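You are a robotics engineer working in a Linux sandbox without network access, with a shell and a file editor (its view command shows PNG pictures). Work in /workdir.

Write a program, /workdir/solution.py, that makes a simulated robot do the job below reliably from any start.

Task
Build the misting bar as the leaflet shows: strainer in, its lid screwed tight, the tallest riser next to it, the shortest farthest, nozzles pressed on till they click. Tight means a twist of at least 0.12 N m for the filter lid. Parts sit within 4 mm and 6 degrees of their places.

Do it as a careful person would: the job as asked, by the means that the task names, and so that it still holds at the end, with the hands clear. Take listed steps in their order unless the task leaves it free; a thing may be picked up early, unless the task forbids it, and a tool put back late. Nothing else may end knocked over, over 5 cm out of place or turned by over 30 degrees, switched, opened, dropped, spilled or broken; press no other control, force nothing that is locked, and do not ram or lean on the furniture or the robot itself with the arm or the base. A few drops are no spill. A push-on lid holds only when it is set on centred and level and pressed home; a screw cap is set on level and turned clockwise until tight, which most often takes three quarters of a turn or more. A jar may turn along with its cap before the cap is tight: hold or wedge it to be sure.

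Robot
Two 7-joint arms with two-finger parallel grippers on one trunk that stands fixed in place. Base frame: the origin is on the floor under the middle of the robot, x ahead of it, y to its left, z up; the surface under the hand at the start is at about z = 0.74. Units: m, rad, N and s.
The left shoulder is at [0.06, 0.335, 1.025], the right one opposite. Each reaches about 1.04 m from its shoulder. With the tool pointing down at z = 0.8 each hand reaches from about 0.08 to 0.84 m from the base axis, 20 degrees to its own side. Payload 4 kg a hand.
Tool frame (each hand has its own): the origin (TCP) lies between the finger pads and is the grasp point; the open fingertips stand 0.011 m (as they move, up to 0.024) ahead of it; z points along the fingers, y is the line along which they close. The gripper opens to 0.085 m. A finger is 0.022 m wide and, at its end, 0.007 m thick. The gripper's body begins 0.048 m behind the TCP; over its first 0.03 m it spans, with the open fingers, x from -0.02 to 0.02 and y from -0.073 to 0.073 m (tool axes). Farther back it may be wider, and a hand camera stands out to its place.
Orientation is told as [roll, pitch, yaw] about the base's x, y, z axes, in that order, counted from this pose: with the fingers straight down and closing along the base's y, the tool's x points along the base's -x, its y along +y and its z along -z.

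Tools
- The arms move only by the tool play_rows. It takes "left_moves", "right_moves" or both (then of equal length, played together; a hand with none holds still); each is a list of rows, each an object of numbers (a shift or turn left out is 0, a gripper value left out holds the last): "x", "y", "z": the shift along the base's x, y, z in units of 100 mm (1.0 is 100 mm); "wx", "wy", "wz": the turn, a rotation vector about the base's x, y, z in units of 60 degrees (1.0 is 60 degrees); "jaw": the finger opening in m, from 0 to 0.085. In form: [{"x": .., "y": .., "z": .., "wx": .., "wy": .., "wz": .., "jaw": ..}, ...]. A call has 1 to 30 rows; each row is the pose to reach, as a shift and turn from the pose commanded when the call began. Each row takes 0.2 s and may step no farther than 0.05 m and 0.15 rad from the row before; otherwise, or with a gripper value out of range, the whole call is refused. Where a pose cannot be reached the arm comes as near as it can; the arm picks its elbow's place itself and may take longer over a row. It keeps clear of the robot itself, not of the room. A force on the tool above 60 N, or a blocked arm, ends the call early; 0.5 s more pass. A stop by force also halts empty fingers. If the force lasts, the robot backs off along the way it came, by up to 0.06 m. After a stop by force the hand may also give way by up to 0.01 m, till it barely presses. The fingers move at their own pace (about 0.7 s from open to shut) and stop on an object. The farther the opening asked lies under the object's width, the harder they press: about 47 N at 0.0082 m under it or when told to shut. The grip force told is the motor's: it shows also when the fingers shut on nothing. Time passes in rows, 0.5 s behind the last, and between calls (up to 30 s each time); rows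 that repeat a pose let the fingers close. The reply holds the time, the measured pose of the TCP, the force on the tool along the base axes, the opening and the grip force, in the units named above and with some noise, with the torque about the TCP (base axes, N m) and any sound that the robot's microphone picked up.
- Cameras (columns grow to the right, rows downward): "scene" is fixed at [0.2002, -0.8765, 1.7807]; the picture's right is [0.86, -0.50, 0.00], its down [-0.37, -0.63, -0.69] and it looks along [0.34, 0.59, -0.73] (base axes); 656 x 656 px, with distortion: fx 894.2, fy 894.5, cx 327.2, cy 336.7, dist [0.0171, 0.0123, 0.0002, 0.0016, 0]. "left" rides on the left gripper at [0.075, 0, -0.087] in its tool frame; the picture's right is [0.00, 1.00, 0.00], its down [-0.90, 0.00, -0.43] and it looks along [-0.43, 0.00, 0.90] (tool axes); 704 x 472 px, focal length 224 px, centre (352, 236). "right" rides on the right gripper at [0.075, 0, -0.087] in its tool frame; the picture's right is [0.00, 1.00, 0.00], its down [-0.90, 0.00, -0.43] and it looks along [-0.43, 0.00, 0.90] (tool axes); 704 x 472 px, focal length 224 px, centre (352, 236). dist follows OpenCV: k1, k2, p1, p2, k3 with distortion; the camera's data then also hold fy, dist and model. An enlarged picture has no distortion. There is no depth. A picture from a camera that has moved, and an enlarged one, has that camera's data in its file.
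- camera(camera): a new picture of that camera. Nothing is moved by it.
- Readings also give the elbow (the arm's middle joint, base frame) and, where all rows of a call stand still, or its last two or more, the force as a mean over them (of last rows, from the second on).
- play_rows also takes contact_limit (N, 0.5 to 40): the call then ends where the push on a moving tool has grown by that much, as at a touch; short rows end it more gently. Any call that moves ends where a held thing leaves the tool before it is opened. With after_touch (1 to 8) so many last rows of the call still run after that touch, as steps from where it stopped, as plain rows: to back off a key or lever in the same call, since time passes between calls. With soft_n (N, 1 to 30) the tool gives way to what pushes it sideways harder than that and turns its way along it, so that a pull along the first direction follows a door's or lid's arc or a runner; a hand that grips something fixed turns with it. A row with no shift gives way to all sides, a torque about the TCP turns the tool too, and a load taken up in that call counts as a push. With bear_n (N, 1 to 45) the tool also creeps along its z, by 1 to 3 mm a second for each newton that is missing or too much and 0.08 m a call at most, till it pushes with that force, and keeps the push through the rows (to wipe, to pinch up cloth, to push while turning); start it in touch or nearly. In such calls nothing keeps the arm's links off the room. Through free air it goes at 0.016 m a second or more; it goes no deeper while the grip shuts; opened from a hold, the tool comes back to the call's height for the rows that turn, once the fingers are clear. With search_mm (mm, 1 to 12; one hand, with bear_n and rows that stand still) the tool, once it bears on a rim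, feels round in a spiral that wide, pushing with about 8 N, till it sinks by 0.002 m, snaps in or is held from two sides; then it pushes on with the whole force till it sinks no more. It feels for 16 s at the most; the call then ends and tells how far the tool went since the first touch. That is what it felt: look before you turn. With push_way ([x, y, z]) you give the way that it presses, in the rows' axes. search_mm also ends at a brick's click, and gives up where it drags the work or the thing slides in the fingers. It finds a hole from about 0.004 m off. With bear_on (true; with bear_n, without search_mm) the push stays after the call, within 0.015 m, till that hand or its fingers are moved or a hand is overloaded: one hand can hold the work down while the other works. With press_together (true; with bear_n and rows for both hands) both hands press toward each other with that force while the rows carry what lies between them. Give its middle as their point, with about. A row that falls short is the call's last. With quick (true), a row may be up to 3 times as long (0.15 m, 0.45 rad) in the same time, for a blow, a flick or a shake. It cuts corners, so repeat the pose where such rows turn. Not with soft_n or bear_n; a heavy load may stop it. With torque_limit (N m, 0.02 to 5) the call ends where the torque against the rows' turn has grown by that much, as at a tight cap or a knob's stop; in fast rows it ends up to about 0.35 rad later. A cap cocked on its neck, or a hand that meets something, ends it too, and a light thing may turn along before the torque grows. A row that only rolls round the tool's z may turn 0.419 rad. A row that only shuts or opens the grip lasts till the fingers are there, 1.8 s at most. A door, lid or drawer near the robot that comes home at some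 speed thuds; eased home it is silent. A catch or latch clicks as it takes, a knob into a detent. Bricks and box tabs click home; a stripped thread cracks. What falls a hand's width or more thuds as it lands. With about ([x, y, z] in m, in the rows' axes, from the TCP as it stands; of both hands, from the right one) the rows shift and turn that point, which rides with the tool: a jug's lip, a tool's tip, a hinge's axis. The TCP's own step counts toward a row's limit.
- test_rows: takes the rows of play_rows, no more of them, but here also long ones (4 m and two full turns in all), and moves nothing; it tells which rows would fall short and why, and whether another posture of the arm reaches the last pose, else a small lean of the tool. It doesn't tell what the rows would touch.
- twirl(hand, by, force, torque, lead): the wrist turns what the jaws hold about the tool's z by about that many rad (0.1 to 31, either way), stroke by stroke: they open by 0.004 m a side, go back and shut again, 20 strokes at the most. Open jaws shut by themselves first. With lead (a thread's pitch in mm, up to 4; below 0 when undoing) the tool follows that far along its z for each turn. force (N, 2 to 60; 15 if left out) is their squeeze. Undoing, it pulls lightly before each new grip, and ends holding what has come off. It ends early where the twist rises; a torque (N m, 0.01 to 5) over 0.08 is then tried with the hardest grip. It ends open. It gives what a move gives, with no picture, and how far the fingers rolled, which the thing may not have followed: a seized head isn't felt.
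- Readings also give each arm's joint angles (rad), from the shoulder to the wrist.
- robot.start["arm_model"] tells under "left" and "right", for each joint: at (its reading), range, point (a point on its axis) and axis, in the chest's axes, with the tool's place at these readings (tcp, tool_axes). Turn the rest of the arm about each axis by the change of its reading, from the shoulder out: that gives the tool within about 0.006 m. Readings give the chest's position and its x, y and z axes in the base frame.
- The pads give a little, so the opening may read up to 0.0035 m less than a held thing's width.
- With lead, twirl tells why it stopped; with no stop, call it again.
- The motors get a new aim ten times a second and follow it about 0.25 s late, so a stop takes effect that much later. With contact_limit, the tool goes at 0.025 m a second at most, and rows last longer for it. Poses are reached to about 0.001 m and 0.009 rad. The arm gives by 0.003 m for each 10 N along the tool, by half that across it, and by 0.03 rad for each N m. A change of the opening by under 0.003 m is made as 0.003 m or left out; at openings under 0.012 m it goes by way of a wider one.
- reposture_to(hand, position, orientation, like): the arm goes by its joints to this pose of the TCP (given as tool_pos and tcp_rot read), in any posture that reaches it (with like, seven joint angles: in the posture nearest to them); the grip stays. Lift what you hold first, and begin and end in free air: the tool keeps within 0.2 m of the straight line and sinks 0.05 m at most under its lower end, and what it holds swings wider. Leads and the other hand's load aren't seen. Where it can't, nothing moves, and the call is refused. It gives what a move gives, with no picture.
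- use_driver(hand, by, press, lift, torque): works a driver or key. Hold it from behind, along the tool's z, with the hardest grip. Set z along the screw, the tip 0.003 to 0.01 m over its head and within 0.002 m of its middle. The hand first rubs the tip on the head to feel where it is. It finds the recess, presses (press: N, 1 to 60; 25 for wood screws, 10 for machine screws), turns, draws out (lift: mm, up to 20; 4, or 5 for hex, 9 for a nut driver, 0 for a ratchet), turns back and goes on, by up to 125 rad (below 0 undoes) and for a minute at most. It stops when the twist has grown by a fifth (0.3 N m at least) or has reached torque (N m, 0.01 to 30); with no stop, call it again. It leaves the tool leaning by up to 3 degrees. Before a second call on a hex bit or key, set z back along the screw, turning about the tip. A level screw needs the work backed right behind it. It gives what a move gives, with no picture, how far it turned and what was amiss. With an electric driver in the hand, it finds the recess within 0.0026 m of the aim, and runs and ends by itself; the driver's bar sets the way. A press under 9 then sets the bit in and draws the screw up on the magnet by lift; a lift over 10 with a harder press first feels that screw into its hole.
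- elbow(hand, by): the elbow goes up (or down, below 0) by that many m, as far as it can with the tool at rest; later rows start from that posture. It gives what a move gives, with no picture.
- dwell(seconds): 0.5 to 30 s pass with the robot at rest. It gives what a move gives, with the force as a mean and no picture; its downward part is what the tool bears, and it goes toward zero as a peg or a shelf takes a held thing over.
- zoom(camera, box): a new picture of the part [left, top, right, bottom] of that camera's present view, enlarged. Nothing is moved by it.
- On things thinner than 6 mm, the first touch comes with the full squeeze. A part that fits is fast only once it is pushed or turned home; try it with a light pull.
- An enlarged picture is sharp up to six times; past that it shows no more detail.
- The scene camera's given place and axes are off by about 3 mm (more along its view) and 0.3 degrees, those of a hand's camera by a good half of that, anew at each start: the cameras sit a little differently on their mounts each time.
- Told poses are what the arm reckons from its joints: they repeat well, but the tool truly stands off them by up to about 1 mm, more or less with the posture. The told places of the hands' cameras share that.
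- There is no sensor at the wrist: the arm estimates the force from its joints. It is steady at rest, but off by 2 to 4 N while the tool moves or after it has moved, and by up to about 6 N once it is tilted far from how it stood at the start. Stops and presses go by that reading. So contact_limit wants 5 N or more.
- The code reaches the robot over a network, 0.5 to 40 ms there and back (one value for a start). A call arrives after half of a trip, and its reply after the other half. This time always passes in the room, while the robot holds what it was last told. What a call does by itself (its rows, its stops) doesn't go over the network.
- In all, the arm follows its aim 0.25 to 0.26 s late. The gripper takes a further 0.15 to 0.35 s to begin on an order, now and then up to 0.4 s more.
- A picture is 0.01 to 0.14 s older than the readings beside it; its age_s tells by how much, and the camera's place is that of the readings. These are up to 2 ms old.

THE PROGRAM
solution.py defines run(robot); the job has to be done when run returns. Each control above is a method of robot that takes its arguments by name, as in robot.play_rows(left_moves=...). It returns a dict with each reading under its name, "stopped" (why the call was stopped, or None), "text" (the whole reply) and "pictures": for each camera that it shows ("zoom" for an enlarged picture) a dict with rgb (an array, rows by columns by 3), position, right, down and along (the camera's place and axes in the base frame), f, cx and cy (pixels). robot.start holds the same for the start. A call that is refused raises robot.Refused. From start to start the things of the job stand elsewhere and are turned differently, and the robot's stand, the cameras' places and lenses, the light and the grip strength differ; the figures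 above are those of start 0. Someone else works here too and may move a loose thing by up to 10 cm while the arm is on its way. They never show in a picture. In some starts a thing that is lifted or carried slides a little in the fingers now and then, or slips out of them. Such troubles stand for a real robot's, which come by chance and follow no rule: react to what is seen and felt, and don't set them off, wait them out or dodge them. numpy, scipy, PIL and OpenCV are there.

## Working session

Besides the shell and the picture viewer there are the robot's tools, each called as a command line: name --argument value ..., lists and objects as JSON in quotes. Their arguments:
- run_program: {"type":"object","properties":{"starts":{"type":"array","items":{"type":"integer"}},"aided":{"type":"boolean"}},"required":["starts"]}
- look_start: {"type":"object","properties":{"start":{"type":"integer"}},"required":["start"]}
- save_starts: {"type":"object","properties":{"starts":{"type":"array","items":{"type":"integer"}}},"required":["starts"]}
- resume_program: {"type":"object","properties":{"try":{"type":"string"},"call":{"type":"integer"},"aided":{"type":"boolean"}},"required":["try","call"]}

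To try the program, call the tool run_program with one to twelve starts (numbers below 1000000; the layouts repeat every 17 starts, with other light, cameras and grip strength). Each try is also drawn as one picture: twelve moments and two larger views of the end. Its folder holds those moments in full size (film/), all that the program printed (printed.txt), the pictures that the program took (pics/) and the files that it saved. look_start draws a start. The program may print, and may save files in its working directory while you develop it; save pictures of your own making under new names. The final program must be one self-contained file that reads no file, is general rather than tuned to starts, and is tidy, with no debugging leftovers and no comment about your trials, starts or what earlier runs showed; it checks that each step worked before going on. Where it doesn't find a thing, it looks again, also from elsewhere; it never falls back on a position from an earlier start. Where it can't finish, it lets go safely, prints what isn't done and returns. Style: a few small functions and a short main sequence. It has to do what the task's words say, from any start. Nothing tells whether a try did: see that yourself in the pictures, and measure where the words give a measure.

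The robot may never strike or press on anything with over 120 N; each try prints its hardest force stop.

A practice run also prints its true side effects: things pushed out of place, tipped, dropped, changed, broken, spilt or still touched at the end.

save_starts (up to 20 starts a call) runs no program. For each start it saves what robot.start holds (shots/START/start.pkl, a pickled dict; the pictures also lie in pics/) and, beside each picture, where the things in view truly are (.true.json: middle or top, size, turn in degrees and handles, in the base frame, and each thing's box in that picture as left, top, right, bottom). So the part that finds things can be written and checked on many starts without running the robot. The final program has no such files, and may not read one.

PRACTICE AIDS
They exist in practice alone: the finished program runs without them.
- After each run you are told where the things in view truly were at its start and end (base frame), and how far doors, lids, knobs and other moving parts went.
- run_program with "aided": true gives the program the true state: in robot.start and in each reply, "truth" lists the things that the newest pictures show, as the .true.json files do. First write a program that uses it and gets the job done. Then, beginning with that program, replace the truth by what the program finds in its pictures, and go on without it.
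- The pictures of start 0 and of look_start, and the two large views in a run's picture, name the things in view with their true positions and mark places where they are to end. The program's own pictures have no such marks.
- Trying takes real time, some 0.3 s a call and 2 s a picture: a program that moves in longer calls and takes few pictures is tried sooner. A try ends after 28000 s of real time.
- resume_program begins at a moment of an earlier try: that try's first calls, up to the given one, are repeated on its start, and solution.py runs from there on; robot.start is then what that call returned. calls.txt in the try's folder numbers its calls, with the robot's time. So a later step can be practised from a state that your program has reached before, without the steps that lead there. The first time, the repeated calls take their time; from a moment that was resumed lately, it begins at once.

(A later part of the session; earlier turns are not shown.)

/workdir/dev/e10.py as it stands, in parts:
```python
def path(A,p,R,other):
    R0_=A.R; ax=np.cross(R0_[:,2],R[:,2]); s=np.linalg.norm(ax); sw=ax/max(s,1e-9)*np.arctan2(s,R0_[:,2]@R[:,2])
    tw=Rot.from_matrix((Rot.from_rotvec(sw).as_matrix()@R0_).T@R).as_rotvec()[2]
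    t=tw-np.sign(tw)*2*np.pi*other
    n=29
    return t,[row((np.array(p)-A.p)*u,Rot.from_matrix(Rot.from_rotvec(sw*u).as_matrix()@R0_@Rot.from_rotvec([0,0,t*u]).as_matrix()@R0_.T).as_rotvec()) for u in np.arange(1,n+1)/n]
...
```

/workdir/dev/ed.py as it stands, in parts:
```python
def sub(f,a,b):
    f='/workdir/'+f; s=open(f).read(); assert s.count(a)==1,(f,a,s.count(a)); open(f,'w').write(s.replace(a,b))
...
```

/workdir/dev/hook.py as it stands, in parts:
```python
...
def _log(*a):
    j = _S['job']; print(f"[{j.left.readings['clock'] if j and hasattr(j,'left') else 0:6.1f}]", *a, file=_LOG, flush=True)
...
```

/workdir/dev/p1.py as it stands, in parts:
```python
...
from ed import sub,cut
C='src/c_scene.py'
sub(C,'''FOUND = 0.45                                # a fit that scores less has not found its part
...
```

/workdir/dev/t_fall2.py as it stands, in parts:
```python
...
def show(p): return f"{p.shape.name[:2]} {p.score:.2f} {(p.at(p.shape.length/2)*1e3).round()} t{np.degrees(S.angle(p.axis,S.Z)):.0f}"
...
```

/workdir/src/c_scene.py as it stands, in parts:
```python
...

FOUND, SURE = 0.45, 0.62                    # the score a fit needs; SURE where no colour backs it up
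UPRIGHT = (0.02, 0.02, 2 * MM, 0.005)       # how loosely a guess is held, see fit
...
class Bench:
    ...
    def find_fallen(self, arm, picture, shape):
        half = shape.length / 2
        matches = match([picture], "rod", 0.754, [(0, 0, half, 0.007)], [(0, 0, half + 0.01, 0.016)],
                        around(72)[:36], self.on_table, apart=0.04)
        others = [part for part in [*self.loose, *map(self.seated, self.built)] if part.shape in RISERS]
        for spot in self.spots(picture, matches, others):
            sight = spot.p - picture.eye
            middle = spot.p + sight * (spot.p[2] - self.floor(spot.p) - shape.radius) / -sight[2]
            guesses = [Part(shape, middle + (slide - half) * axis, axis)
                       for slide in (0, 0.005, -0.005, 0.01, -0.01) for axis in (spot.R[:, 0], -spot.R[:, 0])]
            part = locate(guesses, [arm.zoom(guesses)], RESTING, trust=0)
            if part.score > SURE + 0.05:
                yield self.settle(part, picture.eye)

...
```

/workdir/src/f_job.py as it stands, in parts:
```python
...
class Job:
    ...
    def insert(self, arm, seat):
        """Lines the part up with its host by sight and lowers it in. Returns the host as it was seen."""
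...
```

```bash
cd /workdir; cat src/f_job.py
```

```text
# ---------------------------------------------------------------- the job

VIEWS = [(0.55, 0.26), (0.58, 0.42), (0.6, 0.08), (0.38, 0.3)]      # x and y to the arm's own side
OFFSETS = [1.4 * MM * way for way in (0 * X, X, -X, Y, -Y, 2 * X, -2 * X)]       # tried in turn to get a part in
TRIES = 8
TORQUE = 0.3


class Job:
    def __init__(self, robot):
        readings = dict(robot.start)
        self.left, self.right = self.arms = Arm(robot, "left", readings), Arm(robot, "right", readings)
        self.bench = None
        self.done = set()       # the seats whose parts are in and fast
        self.tries = Counter()  # how often the work on a seat has been taken up before

    def other(self, arm):
        return self.right if arm is self.left else self.left

    def go_high(self, arm, x, y):
        """Brings the hand to a place high over the table, its camera looking down."""
        goal = Pose(np.array([x, y * arm.sign, 1.05]), OVERVIEW)
        if near(arm.pose, goal, 0.005, 0.03):
            return
        path = self.bench and route(arm, goal, self.bench.solids())
        if path:
            arm.follow(path)
        if not path or abs(arm.reading("joint angles") - EASY_JOINTS)[2:].max() > 1.5:
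            if arm.pose.p[2] < 0.99:
                arm.move(Pose(np.r_[arm.pose.p[:2] - 0.03 * X[:2], 1.0], arm.pose.R))
            arm.act("reposture_to", hand=arm.side, position=goal.p.tolist(), like=EASY_JOINTS,
                    orientation=Rotation.from_matrix(OVERVIEW @ DOWNWARD).as_euler("xyz").tolist())
            arm.aim = None

    def park(self, arm):
        self.go_high(arm, 0.38, 0.42)

    def look_round(self):
        for arm in self.arms:
            self.go_high(arm, *VIEWS[0])
        self.bench = Bench([arm.look() for arm in self.arms])
        self.bench.survey(self.right, [seat.shape for seat in SEATS])

    def view_from(self, arm, x, y):
        self.park(self.other(arm))
        self.go_high(arm, x, y)
        if arm.reading("finger_gap") < 0.08:
            arm.set_jaw(0.085)

    def watchers(self, seat):
        """Both arms, the one on the seat's side first."""
        return self.arms if self.bench.socket(seat.y)[1] > self.bench.board.p[1] + 0.05 else self.arms[::-1]

    def search(self, seat):
        """Looks from one place after another till a part for the seat is found. Returns the arm that sees it."""
        wanted = [seat.shape] + [s.shape for s in SEATS if s is not seat and s not in self.bench.built]
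        first = self.tries[seat] // 2 % len(VIEWS)
        for arm, view in product(self.watchers(seat), VIEWS[first:] + VIEWS[:first]):
            self.view_from(arm, *view)
            self.bench.survey(arm, wanted)
            if self.bench.having(seat.shape):
                return arm
        raise Trouble(f"no {seat.shape.name} is in sight")

    def take(self, arm, grasp, path):
        """Goes to the grasp, looks again, and lifts the part. Returns False if the part lies otherwise than planned."""
        self.park(self.other(arm))
        arm.follow(path)
        arm.set_jaw(grasp.opening)
        planned, part = grasp.part, self.bench.look_again(arm, grasp.part)
        self.bench.loose.remove(planned)
        if part.score < FOUND:
            raise Trouble(f"the {part.shape.name} is no longer where it was")
        self.bench.loose.append(part)
        rotation = turn(swing(planned.axis, part.axis))
        pose = Pose(part.middle + rotation @ (grasp.pose.p - planned.middle), rotation @ grasp.pose.R)
        waypoints = grasp_waypoints(replace(grasp, pose=pose))
        if (np.linalg.norm(part.middle - planned.middle) > 0.009 or angle(part.axis, planned.axis) > 0.12
                or not arm.can_follow(waypoints)):
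            return False
        arm.move(backed(pose, 0.045))
        if arm.feel(pose, 4 * MM) < 3 * MM:
            arm.set_jaw(part.shape.jaw)
            arm.held, arm.range_factor = part.moved(arm.pose.inverse()), 1
        if not arm.holds() or arm.reading("finger_gap") < 2 * part.shape.radius - 4 * MM:
            arm.held = None
            self.bench.failed_grasps.append(pose)
            arm.set_jaw(grasp.opening)
            arm.move(waypoints[0])
            raise Trouble(f"the fingers missed the {part.shape.name}")
        self.bench.loose.remove(part)
        arm.move(arm.pose + 0.035 * Z, 0.008)
        return True

    def fetch(self, seat):
        """Returns the arm that holds a part for the seat. A part that lies awkwardly is first put down in the open."""
        seer, margins = self.search(seat), (2.5 * MM, MM)
        for _ in range(TRIES):
            for margin, direct, arm in product(margins, (True, False), (seer, self.other(seer))):
                grasp, path = plan_grasp(arm, self.bench, {
                    part: list(seating_grips(arm, part, seat, self.bench) if direct else shifting_grips(part))
                    for part in self.bench.having(seat.shape)}, margin)
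                if grasp:
                    break
            else:
                raise Trouble(f"no hand can get at the {seat.shape.name}")
            if self.take(arm, grasp, path):
                if direct:
                    return arm
                self.set_down(arm)
                seer, margins = self.search(seat), (MM,)
        raise Trouble(f"the {seat.shape.name} could not be taken")

    def set_down(self, arm):
        """Puts what the hand holds on the table in front of the board, handy for the next grasp, and lets go."""
        held, solids, gap = arm.held, self.bench.solids(), arm.reading("finger_gap") + 0.014
        level = held.axis if held.axis[2] < -0.7 else unit(held.axis * held.axis[2] - Z)
        options = []
        for (up, cost), y, yaw in product(((level, 0), (-Z, 3)), (0.26, 0.2, 0.32, 0.14), around(24)):
            spot = np.array([self.bench.board.p[0] - 0.16 - held.shape.length / 2, y * arm.sign, TABLE_Z])
            rotation = turn(yaw * Z) @ turn(swing(up, Z))
            pose = Pose(spot - rotation @ held.middle * [1, 1, 0] - (held.surface() @ up).min() * Z, rotation)
            taken = clearance(spot, [part.solid for part in self.bench.loose]) < 0.05 + held.shape.length / 2
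            options.append((cost + arm.strain(pose) + 5 * taken - X @ rotation @ held.axis, pose))
        pose, path = first_route(arm, best_first(options, lambda pose: crowding([pose + 4 * MM * Z], gap, solids)),
                                 lambda pose: [pose + 0.04 * Z, pose], solids)
        if not path:
            raise Trouble(f"there is no way to put the {held.shape.name} down")
        arm.follow(path)
        arm.feel(pose + -3 * MM * Z, 2 * MM)
        arm.ease_off()
        if held.shape in RISERS and arm.load.axis[2] > 0.9:
            self.bench.stands.append(arm.load.foot)
        self.let_go(arm)

    def let_go(self, arm):
        arm.set_jaw(arm.reading("finger_gap") + 0.011)
        arm.held = None
        arm.move(backed(arm.pose, 0.05), 0.01)

    def measure_held(self, arm):
        """Finds how the part really sits between the fingers."""
        if not arm.holds():
            raise Trouble(f"the {arm.held.shape.name} has slipped out")
        pose, load = arm.pose, replace(arm.load, hidden=-1.0)
        pivot = pose.place([0, 0, 0.012])
        step = min(0.15, 4 * MM / np.linalg.norm(load.foot - pivot))
        guesses = [load.turned(turn(k * step * pose.R[:, 1]), pivot) for k in (0, 1, -1, 2, -2, 3, -3, 4, -4)]
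        if load.shape.bands:
            found = locate(guesses, [arm.zoom(guesses)], FREE, trust=0.2)
        else:
            guesses = [guess.shifted((slide * guess.axis + aside * pose.R[:, 1]) * MM)
                       for guess, slide, aside in product(guesses, (0, -4, 4, -8, 8, -12), (0, 1.5, -1.5))]
            found = locate(guesses, [arm.zoom(guesses)], FREE, trust=0.02, reach=1.5 * MM)
        if found.score < FOUND - 0.1:
            raise Trouble(f"the {load.shape.name} cannot be made out in the hand")
        held = found.shifted((arm.range_factor - 1) * (found.foot - arm.eye)).moved(pose.inverse())
        arm.held = held.turned(turn(swing(held.axis, unit(held.axis * [1, 0, 1]))), held.foot)

    def present(self, arm, seat):
        """Carries the part over its seat. Returns the hand's heading and a picture of the host taken on the way."""
        bench, solids = self.bench, self.bench.solids()
        behind_front = arm.pose.p[0] - bench.board.p[0] + 0.14
        if arm.load.axis[2] < 0.5 and behind_front > 0.03:      # it is turned upright over the open table
            arm.follow(route(arm, arm.pose + -behind_front * X, solids) or [arm.pose])
        way, path = first_route(arm, rank_seatings(arm, arm.held, seat, bench, solids), lambda way: way[1], solids)
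        if not path:
            raise Trouble(f"there is no way to bring the {seat.shape.name} to its seat")
        arm.follow(path)
        self.measure_held(arm)
        return way[0], arm.zoom([bench.host(seat)], past_load=True)

    def lower(self, arm, seat, point, heading):
        """Lowers the part's foot through a point till it touches, and returns how far past the point that is."""
        arm.move(upright_over(arm.held, point + 0.02 * Z, heading), 0.01)
        arm.move(arm.pose + (point + 6 * MM * Z - arm.load.foot), 0.005)
        arm.push_down(4, arm.feel(arm.pose + (point - (seat.depth + 4 * MM) * Z - arm.load.foot), 2 * MM))
        return point[2] - arm.load.foot[2]

    def gauge(self, arm, seat, rim, heading):
        """Rests the part's wall lightly on its host, which tells how far from the camera it really is."""
        depth = self.lower(arm, seat, rim + 5 * MM * turn(heading * Z) @ X, heading)
        if abs(depth) > 7 * MM:
            raise Trouble(f"the {seat.host.name} is not where it seems to be")
        arm.range_factor *= (arm.eye[2] - rim[2]) / (arm.eye[2] - arm.load.foot[2])

    def push_in(self, arm, seat, rim):
        """Pushes a part home that has entered its seat, and tells whether it may be let go."""
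        arm.push_down(seat.force, arm.load.foot[2] - rim[2] + seat.depth + 5 * MM)
        arm.ease_off()
        if seat.shape is not NOZZLE:
            return rim[2] - arm.load.foot[2] > seat.depth / 2
        if not arm.clicked:
            self.measure_held(arm)
        return angle(arm.load.axis, Z) < 0.1

    def insert(self, arm, seat):
        """Lines the part up with its host by sight and lowers it in. Returns the host as it was seen."""
        heading, first_look = self.present(arm, seat)
        host = locate(nudged(self.bench.host(seat)), [first_look], UPRIGHT)
        if host.score < FOUND - 0.1:
            raise Trouble(f"the {seat.host.name} is not where it was")
        for count, offset in enumerate([None] * (seat.shape is NOZZLE) + OFFSETS):
            arm.move(upright_over(arm.held, host.at(seat.rim) + HOVER * Z, heading))
            if count % 3 == 0:
                both = fit(host, [first_look, arm.zoom([host], past_load=True)], (0.02, 0.02, 4 * MM, 0.005))
                host = both if both.score > host.score - 0.15 else host
            self.measure_held(arm)
            rim = host.at(seat.rim)
            if offset is None:
                self.gauge(arm, seat, rim, heading)
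            elif (self.lower(arm, seat, rim + turn(heading * Z) @ offset, heading) > seat.entered
                  and self.push_in(arm, seat, rim)):
                return host
            arm.move(arm.pose + (rim[2] + 0.015 - arm.load.foot[2]) * Z, 0.008)
        raise Trouble(f"the {seat.shape.name} does not go in")

    def install(self, seat):
        """Puts a part in its seat, and tells whether it clicked."""
        arm = self.fetch(seat)
        try:
            host = self.insert(arm, seat)
        finally:
            self.bench.built[seat] = seat.depth     # after trouble it may be there too, till a look has shown
        self.let_go(arm)
        if not self.bench.sits(arm, seat, host):
            raise Trouble(f"the {seat.shape.name} is not to be seen in its seat")
        return arm.clicked

    def press(self, point, force, arms):
        """Presses down on a point with the tips or the side of shut fingers, and stays there.

        Returns the arm that does it, and how high over the point it has stopped.
        """
        solids = self.bench.solids()
        spots = (DOWNWARD, [0, 0, fingertip(0)]), (turn(-np.pi / 2 * Y) @ turn(np.pi * Z) @ DOWNWARD, [-0.011, 0, 0.014])
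        poses = [Pose(point - turn(yaw * Z) @ axes @ spot, turn(yaw * Z) @ axes)
                 for axes, spot in spots for yaw in around(24)]
        for arm in arms:
            ranked = best_first(((arm.strain(pose + 0.02 * Z) + angle(pose.R[:, 2], arm.pose.R[:, 2]), pose)
                                 for pose in poses), lambda pose: crowding([pose + 7 * MM * Z], 0, solids))
            pose, path = first_route(arm, ranked, lambda pose: [pose + 0.025 * Z, pose], solids)
            if path:
                self.park(self.other(arm))
                arm.follow(path)
                arm.set_jaw(0)
                arm.push_down(force, arm.feel(pose + -8 * MM * Z, 2 * MM))
                return arm, arm.pose.p[2] - pose.p[2]
        raise Trouble("no hand can press there")

    def click_on(self, seat):
        """Presses a nozzle home with a finger."""
        tip = self.bench.seated(seat).at(NOZZLE.length)
        arm, short = self.press(tip, 50, sorted(self.arms, key=lambda a: np.linalg.norm(a.pose.p - tip)))
        arm.move(arm.pose + 0.025 * Z, 0.008)
        if not arm.clicked and abs(short) > 2 * MM:
            raise Trouble(f"the {seat.name} has not clicked")

    def tighten(self):
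        """The right hand holds the manifold down while the left one screws the lid on."""
        bench, arm = self.bench, self.left
        self.press(bench.socket(PORT_YS[-1]) + PORT.length * Z, 15, [self.right])
        lid = bench.seated(LID_SEAT)
        arm.set_jaw(0.07)
        poses = [side_grip(lid, LID.grips[0], 0, roll) for roll in around(24)]
        pose, path = first_route(arm, best_first(((arm.strain(pose), pose) for pose in poses), lambda pose: 0),
                                 lambda pose: [backed(pose, 0.045), pose], bench.solids())
        if not path:
            raise Trouble("there is no way to the lid")
        arm.follow(path)
        before = locate([lid], [arm.zoom([lid])], STANDING)
        if before.score < FOUND:
            raise Trouble("the lid is not where it was")
        pose += (before.middle - lid.middle) * [1, 1, 0]
        arm.move(backed(pose, 0.04))
        if arm.feel(pose, 4 * MM) > 3 * MM:
            raise Trouble("the fingers do not get round the lid")
        arm.ease_off()
        for _ in range(4):
            if stopped := arm.act("twirl", hand=arm.side, by=25, force=25, torque=TORQUE, lead=3):
                break
        arm.move(arm.pose + 0.045 * Z)
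        self.right.move(self.right.pose + 0.03 * Z)
        guesses = [before.shifted(-sunk * MM * Z) for sunk in (8, 4, 0)]
        after = locate(guesses, [arm.zoom(guesses)], STANDING)
        bench.built[LID_SEAT] += before.middle[2] - after.middle[2]
        if "torque asked for" not in str(stopped) or bench.built[LID_SEAT] < LID_SEAT.depth + 4 * MM:
            raise Trouble(f"the lid is not tight: {stopped}")

    def complete(self, seat):
        clicked = seat not in self.bench.built and self.install(seat)
        if seat.shape is LID:
            self.tighten()
        elif seat.shape is NOZZLE and not clicked:
            self.click_on(seat)
        self.done.add(seat)

    def confirm(self, seat):
        """Looks from above whether a seat is filled, and strikes it off the built ones if it is not."""
        for arm in self.watchers(seat):
            self.view_from(arm, *VIEWS[0])
            self.bench.find_manifold([arm.look()])
            if self.bench.sits(arm, seat, self.bench.host(seat)):
                return True
        del self.bench.built[seat]
        self.done.discard(seat)
        return False

    def inspect(self):
        for seat in reversed(SEATS):
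            if seat in self.bench.built and not any(other.host is seat.shape for other in self.bench.built):
                self.confirm(seat)

    def free_hands(self):
        for arm in self.arms:
            if arm.holds():
                self.set_down(arm)
            elif arm.held:
                self.let_go(arm)

    def attempt(self, step):
        for _ in range(TRIES):
            try:
                self.free_hands()
                return step()
            except Trouble as trouble:
                print(f"Trying again: {trouble}")
        raise Trouble(f"{TRIES} tries have failed")

    def missing(self):
        return [seat for seat in SEATS if seat not in self.done]

    def build(self):
        """Works on the first seat that is not done. After trouble, and at the end, it looks over what is built."""
        while self.missing():
            seat = self.missing()[0]
            if self.tries[seat] == TRIES:
                raise Trouble(f"{TRIES} tries have failed")
            try:
                self.complete(seat)
            except Trouble as trouble:
                print(f"Trying again: {trouble}")
            self.tries[seat] += 1
            if seat not in self.done or not self.missing():
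                self.attempt(self.inspect)

    def clear_hands(self):
        for arm in self.arms:
            self.park(arm)


def run(robot):
    job = Job(robot)
    try:
        job.attempt(job.look_round)
        job.build()
    except Trouble as trouble:
        print(f"Giving up: {trouble}")
    try:
        job.attempt(job.clear_hands)
    except Trouble:
        print("The hands could not be cleared")
    missing = [seat.name for seat in job.missing()]
    print("Not done: " + ", ".join(missing) if missing else "The misting bar is built.")
```

```bash
cd /workdir; cat dev/hook.py; cat dev/build.sh dev/lg.sh dev/ed.py; ls dev
```

```text
# ======== dev hooks
import time as _t, traceback as _tb, sys as _sys
from PIL import Image as _I
np.set_printoptions(precision=1, suppress=True, linewidth=220)
_S = {'n': 0, 'job': None, 'truth': None}
_LOG = open('log.txt', 'w'); _CASES = []
def _log(*a):
    j = _S['job']; print(f"[{j.left.readings['clock'] if j and hasattr(j,'left') else 0:6.1f}]", *a, file=_LOG, flush=True)
def _mm(v): return (np.asarray(v) * 1e3).round(1)
def _ov(part, pics, tag):
    ims = []
    for p in pics:
        im = p.rgb.astype(np.uint8).copy(); u = p.project(outline(part, p)[0])
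        for a in u: cv2.circle(im, (int(a[0]), int(a[1])), 1, (255, 255, 0), -1)
        u = p.project(part.surface(part.hidden)); c = (u.min(0) + u.max(0)) / 2; h = int(np.clip((u.max(0) - u.min(0)).max() * .75, 30, 400))
        ims.append(cv2.resize(cv2.getRectSubPix(im, (2 * h, 2 * h), (float(np.clip(c[0], 0, 703)), float(np.clip(c[1], 0, 471)))), (240, 240), interpolation=cv2.INTER_AREA))
    im = np.hstack(ims); _S['n'] += 1
    cv2.putText(im, f"{_S['n']} {tag} {part.score:.2f}", (2, 14), 0, .5, (255, 255, 255), 1, cv2.LINE_AA)
    _I.fromarray(im).save(f"f{_S['n']:03d}_{tag}.jpg", quality=85)
def _vs(part):
    T = [t for t in _S['truth'] or [] if part.shape.name in t['name']]
    if not T: return ''
    mid = part.at(part.shape.length / 2); t = min(T, key=lambda t: np.linalg.norm(t['centre'] - mid))
    return f"err {_mm(mid - t['centre'])} tilt {t['tilt']}"
def _wrapfit(name):
    f = globals()[name]
    def g(a, pics, *r, **k):
        out = f(a, pics, *r, **k); _S['last'] = pics; who = _sys._getframe(1).f_code.co_name
        if name == 'locate': _CASES.append(dict(who=who, t=_S['job'].left.readings['clock'], guesses=[(x.shape.name, x.foot, x.axis, x.hidden) for x in a], r=r, k=k, pics=[(p.f, p.centre, p.eye) for p in pics], truth=_S['truth'], out=(out.foot, out.axis, out.score), n=_S['n'] + 1))
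        if who == '<genexpr>': who = _sys._getframe(2).f_code.co_name
        if who == 'max' or who == 'sits':
            if out.score > _S.get('best', (Part(0, 0, 0, score=-1),))[0].score: _S['best'] = out, pics
        elif who not in ('locate', '<listcomp>', 'look_at') and (who != 'find_standing' or out.score > .5):
            _ov(out, pics, who[:11]); _log(f"   fit#{_S['n']} {who} {out.shape.name} {out.score:.2f} foot {_mm(out.foot)} tilt {np.degrees(angle(out.axis, Z)):.1f}", _vs(out))
        return out
    globals()[name] = g
_wrapfit('locate'); _wrapfit('fit')
def _wrap(cls, name, show=None):
    f = getattr(cls, name)
    def g(self, *a, **k):
        if cls is Job: _S['job'] = self
        t0 = _t.process_time()
        if cls is Job and name not in ('go_high', 'measure_held', 'take', 'present', 'lower'): _log(name, *[getattr(x, 'name', getattr(x, 'side', '')) for x in a])
        out = f(self, *a, **k)
        if show: show(self, a, out)
        return out
    setattr(cls, name, g)
def _st(arm): return f"{arm.side} p {_mm(arm.pose.p)} q {' '.join('%.2f' % v for v in arm.reading('joint angles'))} F {arm.reading('wrist_force')} gap {_mm(arm.reading('finger_gap'))} gf {arm.reading('grasp_force')} elb {_mm(arm.reading('elbow')).round()}"
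for _n in ('install', 'tighten', 'set_down', 'press', 'search', 'confirm', 'look_round'): _wrap(Job, _n)
_wrap(Job, 'take', lambda s, a, o: _log('  took', o, _st(a[0]), 'opening', _mm(a[1].opening), 'tool tilt %.0f' % np.degrees(angle(a[1].pose.R[:, 2], -Z)), 'beta %.0f' % np.degrees(np.arctan2(a[1].pose.R[:, 0] @ a[1].part.axis, -a[1].pose.R[:, 2] @ a[1].part.axis))))
_wrap(Job, 'present', lambda s, a, o: _log('  presented heading %.0f' % np.degrees(o[0]), _st(a[0])))
_wrap(Bench, 'sits', lambda s, a, o: (_log('  sits', a[1].name, o, '%.2f' % _S['best'][0].score, _mm(_S['best'][0].foot), _vs(_S['best'][0])), _ov(*_S['best'], 'sits'), _S.pop('best')))
def _looked(s, a, o): _ov(o, _S['last'], 'look_at'); _log(f"   fit#{_S['n']} look_at {o.shape.name} {o.score:.2f} foot {_mm(o.foot)} tilt {np.degrees(angle(o.axis, Z)):.1f}", _vs(o))
_wrap(Bench, 'look_at', _looked)
def _followed(s, a, o):
    e = s.reading('elbow')
    if e[1] > .5 or e[2] < .95 or e[1] < -.7: _log('  elbow', _st(s))
_wrap(Arm, 'act', _followed)
_wrap(Arm, 'feel', lambda s, a, o: _sys._getframe(2).f_code.co_name != 'lower' and _log('  feel short', _mm(o), 'lat', _mm(s.pose.p - a[0].p)[:2], 'F', s.reading('wrist_force'), 'stop' if s.readings['stopped'] else ''))
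_pd = Arm.push_down
def _push(s, f, far):
    _S['curve'] = []; z = s.pose.p[2]; _pd(s, f, far)
    if f > 4: _log('  pushed', _mm(s.pose.p), 'F', s.reading('wrist_force'), 'from', s.unloaded, 'click', s.clicked, ' '.join('%.1f/%.0f' % ((z - a) * 1e3, b - s.unloaded) for a, b in _S['curve']))
Arm.push_down = _push
_wrap(Arm, 'play', lambda s, a, o: _S.setdefault('curve', []).append((s.pose.p[2], s.reading('wrist_force')[2])))
_wrap(Job, 'lower', lambda s, a, o: _log('  lowered depth', _mm(o), 'lat', _mm(a[0].load.foot - a[2])[:2], 'F', a[0].reading('wrist_force'), 'k %.3f' % a[0].range_factor))
def _acted(s, a, o):
    r = s.readings
    if a[0] != 'play_rows' or (o and 'as much as was asked' not in o) or r.pop('heard', None): _log('  act', a[0], o, _st(s), r.get('fingers rolled') if a[0] == 'twirl' else '', str(r['text'].split('heard')[1][:30]) if 'heard' in r['text'] else '')
_wrap(Arm, 'act', _acted)
def _tested(s, a, o):
    if not o: _log('  unreachable', s.side, _mm(a[0][-1].p), _S.get('text', '')[-150:])
_wrap(Arm, 'can_follow', _tested)
class _R:
    def __init__(s, r): s.r = r; s.Refused = r.Refused; s.start = r.start
    def __getattr__(s, n):
        def g(**k):
            o = getattr(s.r, n)(**k)
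            if n in ('camera', 'zoom') and o.get('truth'): _S['truth'] = o['truth']
            if n == 'test_rows': _S['text'] = o['text']
            return o
        return g
_print = print
def print(*a, **k):
    if 'file' not in k: _log('>>', *a)
    _print(*a, **k)
_run = run
def run(robot):
    try: _run(_R(robot))
    except Exception: _log(_tb.format_exc()); raise
    finally:
        import pickle; pickle.dump(_CASES, open('cases.pkl', 'wb'))
    _log('cpu', _t.process_time())
cd /workdir; cat src/*.py > solution.py; if [ -n "$1" ]; then cat dev/hook.py >> solution.py; [ -f "dev/$1.py" ] && cat dev/$1.py >> solution.py; fi; python3 -m pyflakes solution.py 2>/dev/null | head; python3 -c "import ast;ast.parse(open('solution.py').read())"; wc -l solution.py
# usage: lg.sh run from to  -> condensed log
awk -v a=$2 -v b=$3 '{t=substr($0,2,6)+0; if (t>=a && t<=b) print}' /workdir/runs/$1/log.txt | grep -v "find_standing\|\] search" | sed 's/  */ /g; s/\[ /[/g; s/ \]/]/g' | cut -c1-${4:-190}
def sub(f,a,b):
    f='/workdir/'+f; s=open(f).read(); assert s.count(a)==1,(f,a,s.count(a)); open(f,'w').write(s.replace(a,b))
def cut(F,a,b,new):
    F='/workdir/'+F; s=open(F).read(); i=s.index(a); j=s.index(b,i) if b else len(s); open(F,'w').write(s[:i]+new+s[j:])
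__pycache__
build.sh
c1.py
c2.py
c3.py
c4.py
data.py
dbg.py
e1.py
e10.py
e11.py
e2.py
e3.py
e4.py
e5.py
e6.py
e7.py
e8.py
e9.py
ed.py
fit0.py
g1.py
hook.py
k1.py
lg.sh
lib0.py
p1.py
sheet.py
t_fall.py
t_fall2.py
t_hand.py
t_hand2.py
t_noz.py
t_noz2.py
t_plan.py
t_rank.py
t_rank2.py
t_stand.py
t_survey.py
t_tight.py
```

```bash
cd /workdir; python3 - <<'E'
import sys; sys.path.insert(0,'dev')
from ed import *
sub('src/c_scene.py','FOUND, SURE = 0.45, 0.62 ','FOUND, SURE = 0.45, 0.56 ')
sub('src/c_scene.py','SURE + 0.05','SURE + 0.11')
E
sh dev/build.sh dbg
```

```text
1429 solution.py
```

run_program --starts '[2,11,14,9]' --aided true

```text
start 2: the program crashed; ended at 59 s after 47 calls; force stops 0; side effects: none; picture: runs/024_start2/film.png
truly, at the start (base frame, m): strainer middle [0.579, 0.22, 0.778], turned -58.0 degrees; tall riser middle [0.68, -0.117, 0.827], turned -90.0 degrees; medium riser middle [0.74, -0.117, 0.812], turned -90.0 degrees; short riser middle [0.62, -0.117, 0.797], turned -90.0 degrees; filter lid middle [0.73, 0.333, 0.769], turned -90.0 degrees; mist nozzle middle [0.658, -0.154, 0.762], turned -103.0 degrees; mist nozzle middle [0.712, -0.157, 0.762], turned -5.0 degrees; mist nozzle middle [0.766, -0.165, 0.762], turned 120.0 degrees; mist manifold middle [0.68, 0.099, 0.789], turned -90.0 degrees; green potting board middle [0.67, 0.098, 0.76], turned -90.0 degrees
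truly, at the end (base frame, m): strainer middle [0.68, 0.193, 0.815], turned -75.0 degrees; tall riser middle [0.68, -0.117, 0.827], turned -90.0 degrees; medium riser middle [0.74, -0.117, 0.812], turned -90.0 degrees; short riser middle [0.62, -0.117, 0.797], turned -90.0 degrees; filter lid middle [0.73, 0.333, 0.769], turned -90.0 degrees; mist nozzle middle [0.66, -0.155, 0.762], turned -15.0 degrees; mist nozzle middle [0.713, -0.155, 0.762], turned 84.0 degrees; mist nozzle middle [0.77, -0.163, 0.763], turned 24.0 degrees; mist manifold middle [0.68, 0.099, 0.789], turned -90.0 degrees; green potting board middle [0.67, 0.098, 0.76], turned -90.0 degrees; misting bar leaflet middle [0.927, 0.173, 0.873], turned -92.0 degrees
Traceback (most recent call last):
  File "solution.py", line 1400, in run
    try: _run(_R(robot))
         ~~~~^^^^^^^^^^^
  File "solution.py", line 1301, in run
    job.build()
    ~~~~~~~~~^^
  File "solution.py", line 1285, in build
    self.complete(seat)
    ~~~~~~~~~~~~~^^^^^^
  File "solution.py", line 1236, in complete
    clicked = seat not in self.bench.built and self.install(seat)
                                               ~~~~~~~~~~~~^^^^^^
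  File "solution.py", line 1355, in g
    out = f(self, *a, **k)
  File "solution.py", line 1171, in install
    if not self.bench.sits(arm, seat, host):
           ~~~~~~~~~~~~~~~^^^^^^^^^^^^^^^^^
  File "solution.py", line 1356, in g
    if show: show(self, a, out)
             ~~~~^^^^^^^^^^^^^^
  File "solution.py", line 1363, in <lambda>
    _wrap(Bench, 'sits', lambda s, a, o: (_log('  sits', a[1].name, o, '%.2f' % _S['best'][0].score, _mm(_S['best'][0].foot), _vs(_S['best'][0])), _ov(*_S['best'], 'sits'), _S.pop('best')))
                                                                                ~~^^^^^^^^
KeyError: 'best'

start 11: the program crashed; ended at 60 s after 48 calls; force stops 0; side effects: none; picture: runs/024_start11/film.png
truly, at the start (base frame, m): strainer middle [0.65, 0.249, 0.778], turned -175.0 degrees; tall riser middle [0.68, -0.217, 0.827], turned -90.0 degrees; medium riser middle [0.74, -0.217, 0.812], turned -90.0 degrees; short riser middle [0.62, -0.217, 0.797], turned -90.0 degrees; filter lid middle [0.782, 0.293, 0.769], turned -69.0 degrees; mist nozzle middle [0.637, -0.274, 0.762], turned -51.0 degrees; mist nozzle middle [0.629, -0.379, 0.751], turned -144.0 degrees; mist nozzle middle [0.732, -0.343, 0.75], turned -83.0 degrees; mist manifold middle [0.68, 0.0, 0.789], turned -90.0 degrees
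truly, at the end (base frame, m): strainer middle [0.68, 0.093, 0.815], turned 173.0 degrees; tall riser middle [0.68, -0.217, 0.827], turned -90.0 degrees; medium riser middle [0.74, -0.217, 0.812], turned -90.0 degrees; short riser middle [0.62, -0.217, 0.797], turned -90.0 degrees; filter lid middle [0.782, 0.293, 0.769], turned -69.0 degrees; mist nozzle middle [0.637, -0.274, 0.762], turned -51.0 degrees; mist nozzle middle [0.629, -0.379, 0.751], turned -144.0 degrees; mist nozzle middle [0.732, -0.343, 0.75], turned -84.0 degrees; mist manifold middle [0.68, 0.0, 0.789], turned -90.0 degrees; green potting board middle [0.67, -0.002, 0.76], turned -90.0 degrees; misting bar leaflet middle [0.927, -0.013, 0.873], turned -87.0 degrees
Traceback (most recent call last):
  File "solution.py", line 1400, in run
    try: _run(_R(robot))
         ~~~~^^^^^^^^^^^
  File "solution.py", line 1301, in run
    job.build()
    ~~~~~~~~~^^
  File "solution.py", line 1285, in build
    self.complete(seat)
    ~~~~~~~~~~~~~^^^^^^
  File "solution.py", line 1236, in complete
    clicked = seat not in self.bench.built and self.install(seat)
                                               ~~~~~~~~~~~~^^^^^^
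  File "solution.py", line 1355, in g
    out = f(self, *a, **k)
  File "solution.py", line 1171, in install
    if not self.bench.sits(arm, seat, host):
           ~~~~~~~~~~~~~~~^^^^^^^^^^^^^^^^^
  File "solution.py", line 1356, in g
    if show: show(self, a, out)
             ~~~~^^^^^^^^^^^^^^
  File "solution.py", line 1363, in <lambda>
    _wrap(Bench, 'sits', lambda s, a, o: (_log('  sits', a[1].name, o, '%.2f' % _S['best'][0].score, _mm(_S['best'][0].foot), _vs(_S['best'][0])), _ov(*_S['best'], 'sits'), _S.pop('best')))
                                                                                ~~^^^^^^^^
KeyError: 'best'

start 14: the program crashed; ended at 71 s after 52 calls; force stops 0; side effects: none; picture: runs/024_start14/film.png
truly, at the start (base frame, m): strainer middle [0.454, 0.253, 0.754], turned -97.0 degrees; tall riser middle [0.63, -0.167, 0.827], turned -90.0 degrees; medium riser middle [0.69, -0.167, 0.812], turned -90.0 degrees; short riser middle [0.57, -0.167, 0.797], turned -90.0 degrees; filter lid middle [0.687, 0.302, 0.769], turned -23.0 degrees; mist nozzle middle [0.567, -0.207, 0.762], turned -23.0 degrees; mist nozzle middle [0.71, -0.299, 0.751], turned 100.0 degrees; mist nozzle middle [0.79, -0.217, 0.751], turned -153.0 degrees; mist manifold middle [0.63, 0.05, 0.789], turned -90.0 degrees; green potting board middle [0.62, 0.048, 0.76], turned -90.0 degrees
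truly, at the end (base frame, m): strainer middle [0.63, 0.144, 0.815], turned -166.0 degrees; tall riser middle [0.63, -0.167, 0.827], turned -90.0 degrees; medium riser middle [0.69, -0.167, 0.812], turned -90.0 degrees; short riser middle [0.57, -0.167, 0.797], turned -90.0 degrees; filter lid middle [0.687, 0.302, 0.769], turned -23.0 degrees; mist nozzle middle [0.569, -0.206, 0.762], turned 12.0 degrees; mist nozzle middle [0.71, -0.299, 0.751], turned 100.0 degrees; mist nozzle middle [0.79, -0.217, 0.751], turned -153.0 degrees; mist manifold middle [0.63, 0.05, 0.789], turned -90.0 degrees; green potting board middle [0.62, 0.048, 0.76], turned -90.0 degrees; misting bar leaflet middle [0.881, 0.066, 0.873], turned -91.0 degrees
Traceback (most recent call last):
  File "solution.py", line 1400, in run
    try: _run(_R(robot))
         ~~~~^^^^^^^^^^^
  File "solution.py", line 1301, in run
    job.build()
    ~~~~~~~~~^^
  File "solution.py", line 1285, in build
    self.complete(seat)
    ~~~~~~~~~~~~~^^^^^^
  File "solution.py", line 1236, in complete
    clicked = seat not in self.bench.built and self.install(seat)
                                               ~~~~~~~~~~~~^^^^^^
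  File "solution.py", line 1355, in g
    out = f(self, *a, **k)
  File "solution.py", line 1171, in install
    if not self.bench.sits(arm, seat, host):
           ~~~~~~~~~~~~~~~^^^^^^^^^^^^^^^^^
  File "solution.py", line 1356, in g
    if show: show(self, a, out)
             ~~~~^^^^^^^^^^^^^^
  File "solution.py", line 1363, in <lambda>
    _wrap(Bench, 'sits', lambda s, a, o: (_log('  sits', a[1].name, o, '%.2f' % _S['best'][0].score, _mm(_S['best'][0].foot), _vs(_S['best'][0])), _ov(*_S['best'], 'sits'), _S.pop('best')))
                                                                                ~~^^^^^^^^
KeyError: 'best'

start 9: the program crashed; ended at 51 s after 41 calls; force stops 0; side effects: none; picture: runs/024_start9/film.png
truly, at the start (base frame, m): strainer middle [0.585, 0.156, 0.778], turned -29.0 degrees; tall riser middle [0.68, -0.217, 0.827], turned -90.0 degrees; medium riser middle [0.74, -0.217, 0.812], turned -90.0 degrees; short riser middle [0.62, -0.217, 0.797], turned -90.0 degrees; filter lid middle [0.705, 0.337, 0.767], turned 166.0 degrees; mist nozzle middle [0.56, -0.229, 0.763], turned 105.0 degrees; mist nozzle middle [0.69, -0.292, 0.766], turned -90.0 degrees; mist nozzle middle [0.771, -0.309, 0.763], turned -11.0 degrees; mist manifold middle [0.68, 0.0, 0.789], turned -90.0 degrees; green potting board middle [0.67, -0.002, 0.76], turned -90.0 degrees
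truly, at the end (base frame, m): strainer middle [0.596, 0.08, 0.767], turned -8.0 degrees; tall riser middle [0.68, -0.217, 0.827], turned -90.0 degrees; medium riser middle [0.74, -0.217, 0.812], turned -90.0 degrees; short riser middle [0.62, -0.217, 0.797], turned -90.0 degrees; filter lid middle [0.705, 0.337, 0.767], turned 166.0 degrees; mist nozzle middle [0.56, -0.229, 0.763], turned 105.0 degrees; mist nozzle middle [0.69, -0.292, 0.766], turned -90.0 degrees; mist nozzle middle [0.772, -0.309, 0.763], turned -12.0 degrees; mist manifold middle [0.68, 0.0, 0.789], turned -90.0 degrees; green potting board middle [0.67, -0.002, 0.76], turned -90.0 degrees
Trying again: the left arm stopped: stopped in row 6 (left hand): the held thing left the tool; the commanded pose is now the measured one
Traceback (most recent call last):
  File "solution.py", line 1400, in run
    try: _run(_R(robot))
         ~~~~^^^^^^^^^^^
  File "solution.py", line 1301, in run
    job.build()
    ~~~~~~~~~^^
  File "solution.py", line 1290, in build
    self.attempt(self.inspect)
    ~~~~~~~~~~~~^^^^^^^^^^^^^^
  File "solution.py", line 1270, in attempt
    return step()
  File "solution.py", line 1257, in inspect
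    self.confirm(seat)
    ~~~~~~~~~~~~^^^^^^
  File "solution.py", line 1355, in g
    out = f(self, *a, **k)
  File "solution.py", line 1248, in confirm
    if self.bench.sits(arm, seat, self.bench.host(seat)):
       ~~~~~~~~~~~~~~~^^^^^^^^^^^^^^^^^^^^^^^^^^^^^^^^^^
  File "solution.py", line 1356, in g
    if show: show(self, a, out)
             ~~~~^^^^^^^^^^^^^^
  File "solution.py", line 1363, in <lambda>
    _wrap(Bench, 'sits', lambda s, a, o: (_log('  sits', a[1].name, o, '%.2f' % _S['best'][0].score, _mm(_S['best'][0].foot), _vs(_S['best'][0])), _ov(*_S['best'], 'sits'), _S.pop('best')))
                                                                                ~~^^^^^^^^
KeyError: 'best'
```

```bash
cd /workdir; python3 - <<'E'
import sys; sys.path.insert(0,'dev')
from ed import *
sub('dev/hook.py',"""        if who == '<genexpr>': who = _sys._getframe(2).f_code.co_name
        if who == 'max' or who == 'sits':""","""        n = 1
        while who in ('<genexpr>', 'likeliest'): n += 1; who = _sys._getframe(n).f_code.co_name
        if who == 'sits':""")
sub('dev/hook.py',"        if show: show(self, a, out)\n","""        try:
            if show: show(self, a, out)
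        except Exception: _log('HOOK', _tb.format_exc()[-300:])
""")
E
sh dev/build.sh dbg; sh dev/lg.sh 024_start9 0 60
```

```text
1432 solution.py
[0.0] look_round
[8.3] act reposture_to None left p [549.7 260. 1049.9] q 0.40 0.27 0.31 1.57 -0.06 1.05 -0.09 F [-0.6 -0.5 -0.5] gap 85.2 gf 0.0 elb [168. 291. 1430.] 
[16.4] act reposture_to None right p [550.2 -260.8 1050.3] q 0.37 0.27 0.27 1.56 -0.05 1.06 -0.10 F [1.4 0.9 2.] gap 85.2 gf 0.1 elb [169. -293. 1429.] 
[16.4] fit#1 likeliest tall riser 0.27 foot [618.5 -222.4 756.6] tilt 0.1 err [-61.7 -5.3 0.6] tilt 0
[16.4] fit#2 likeliest medium riser 0.43 foot [620.5 -222.2 756.2] tilt 0.1 err [-119.6 -5.2 0.2] tilt 0
[16.4] fit#3 likeliest short riser 0.78 foot [621.8 -218.3 758.1] tilt 0.2 err [1.7 -1.3 2.1] tilt 0
[16.4] fit#4 likeliest tall riser 0.77 foot [681.2 -218.2 758.8] tilt 0.1 err [1.3 -1.3 2.8] tilt 0
[16.4] fit#5 likeliest medium riser 0.33 foot [682. -218. 757.2] tilt 0.0 err [-58. -1. 1.2] tilt 0
[16.4] fit#6 likeliest short riser 0.31 foot [680.1 -218.9 756.4] tilt 0.1 err [60.1 -1.9 0.4] tilt 0
[16.4] fit#7 likeliest tall riser 0.27 foot [738.1 -221.8 755.8] tilt 0.0 err [58.1 -4.8 -0.2] tilt 0
[16.4] fit#8 likeliest medium riser 0.72 foot [741.2 -218.3 759.1] tilt 0.0 err [1.1 -1.3 3.1] tilt 0
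[16.4] fit#9 likeliest short riser 0.33 foot [740.6 -218.5 755.9] tilt 0.0 err [120.6 -1.5 -0.1] tilt 0
[16.4] fit#10 look_at strainer 0.81 foot [586.2 157.1 752.] tilt 0.0 err [1.2 1.1 0.] tilt 0
[16.4] fit#11 look_at strainer 0.43 foot [586.2 150.5 752.] tilt 0.0 err [1.2 -5.5 0.] tilt 0
[16.4] fit#12 look_at nozzle 0.63 foot [547.7 -232.1 761.9] tilt 90.0 err [1.6 -1.7 -1.1] tilt 86
[16.4] fit#13 look_at nozzle 0.77 foot [773.3 -324.7 761.9] tilt 90.0 err [3.3 -1.7 -1.1] tilt 88
[16.4] fit#14 look_at nozzle 0.76 foot [692.2 -293.3 752.] tilt 0.0 err [2.2 -1.3 0.] tilt 0
[16.4] install strainer in the bowl
[27.2] fit#15 look_at strainer 0.82 foot [584.6 155.5 752.] tilt 0.0 err [-0.4 -0.5 0.] tilt 0
[27.2] fit#16 look_at filter lid 0.58 foot [703.3 328.7 751.7] tilt 27.6 err [-1.9 -0.5 -0.4] tilt 28
[27.2] fit#17 look_at nozzle 0.71 foot [548.1 -232.9 761.9] tilt 90.0 err [2.1 -2.5 -1.1] tilt 86
[27.2] fit#18 look_at nozzle 0.76 foot [548.1 -233.3 761.9] tilt 90.0 err [2.1 -2.8 -1.1] tilt 86
[27.2] fit#19 look_at nozzle 0.19 foot [682.1 -295.7 770.1] tilt 122.9 err [-0.4 -12.7 -3.5] tilt 0
[34.6] fit#20 look_at strainer 0.75 foot [583.8 155.8 752.] tilt 0.0 err [-1.2 -0.2 0.] tilt 0
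[38.9] feel short 0.6 lat [-0.3 -0.4] F [0.4 -0.4 0.] 
[41.7] took True left p [580.7 156.2 849.9] q 0.41 0.64 0.15 1.67 -0.15 0.64 0.12 F [0.6 1.4 -1.2] gap 28.8 gf 20.2 elb [292. 234. 1362.] opening 44.8 tool tilt 12 beta 12
[43.3] act play_rows stopped in row 6 (left hand): the held thing left the tool; the commanded pose is now the measured one left p [611.9 119.2 915.6] q 0.46 0.63 0.16 1.43 -0.13 0.88 0.07 F
[43.3] >> Trying again: the left arm stopped: stopped in row 6 (left hand): the held thing left the tool; the commanded pose is now the measured one
[45.8] confirm strainer in the bowl
[50.0] fit#21 likeliest strainer 0.18 foot [680.9 90.7 789.] tilt 0.3 err [84.8 10.8 48.] tilt 90
[50.0] fit#22 likeliest strainer 0.13 foot [680.6 86.2 789.] tilt 0.1 err [84.6 6.2 48.] tilt 90
[50.0] fit#23 likeliest strainer 0.25 foot [679. 94.6 789.4] tilt 0.5 err [83.2 14.5 48.4] tilt 90
[50.0] fit#24 likeliest strainer 0.18 foot [677.2 89.7 788.9] tilt 0.2 err [81.3 9.7 47.9] tilt 90
[50.0] fit#25 likeliest strainer 0.18 foot [677.3 87.2 788.8] tilt 0.3 err [81.4 7.1 47.8] tilt 90
[50.0] fit#26 likeliest strainer 0.23 foot [678.8 94.7 789.1] tilt 1.0 err [83. 14.3 48.1] tilt 90
[50.0] fit#27 likeliest strainer 0.19 foot [686.2 90.1 788.6] tilt 0.3 err [90.3 10. 47.6] tilt 90
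[50.0] fit#28 likeliest strainer 0.18 foot [686.2 85.8 789.] tilt 0.1 err [90.2 5.8 48.] tilt 90
[50.0] fit#29 likeliest strainer 0.17 foot [685.4 94.1 789.] tilt 0.0 err [89.4 14.1 48.] tilt 90
[50.0] Traceback (most recent call last):
 File "solution.py", line 1400, in run
 try: _run(_R(robot))
 ~~~~^^^^^^^^^^^
 File "solution.py", line 1301, in run
 job.build()
 ~~~~~~~~~^^
 File "solution.py", line 1290, in build
 self.attempt(self.inspect)
 ~~~~~~~~~~~~^^^^^^^^^^^^^^
 File "solution.py", line 1270, in attempt
 return step()
 File "solution.py", line 1257, in inspect
 self.confirm(seat)
 ~~~~~~~~~~~~^^^^^^
 File "solution.py", line 1355, in g
 out = f(self, *a, **k)
 File "solution.py", line 1248, in confirm
 if self.bench.sits(arm, seat, self.bench.host(seat)):
 ~~~~~~~~~~~~~~~^^^^^^^^^^^^^^^^^^^^^^^^^^^^^^^^^^
 File "solution.py", line 1356, in g
 if show: show(self, a, out)
 ~~~~^^^^^^^^^^^^^^
 File "solution.py", line 1363, in <lambda>
 _wrap(Bench, 'sits', lambda s, a, o: (_log(' sits', a[1].name, o, '%.2f' % _S['best'][0].score, _mm(_S['best'][0].foot), _vs(_S['best'][0])), _ov(*_S['best'], 'sits'), _S.pop('best')))
 ~~^^^^^^^^
KeyError: 'best'
```

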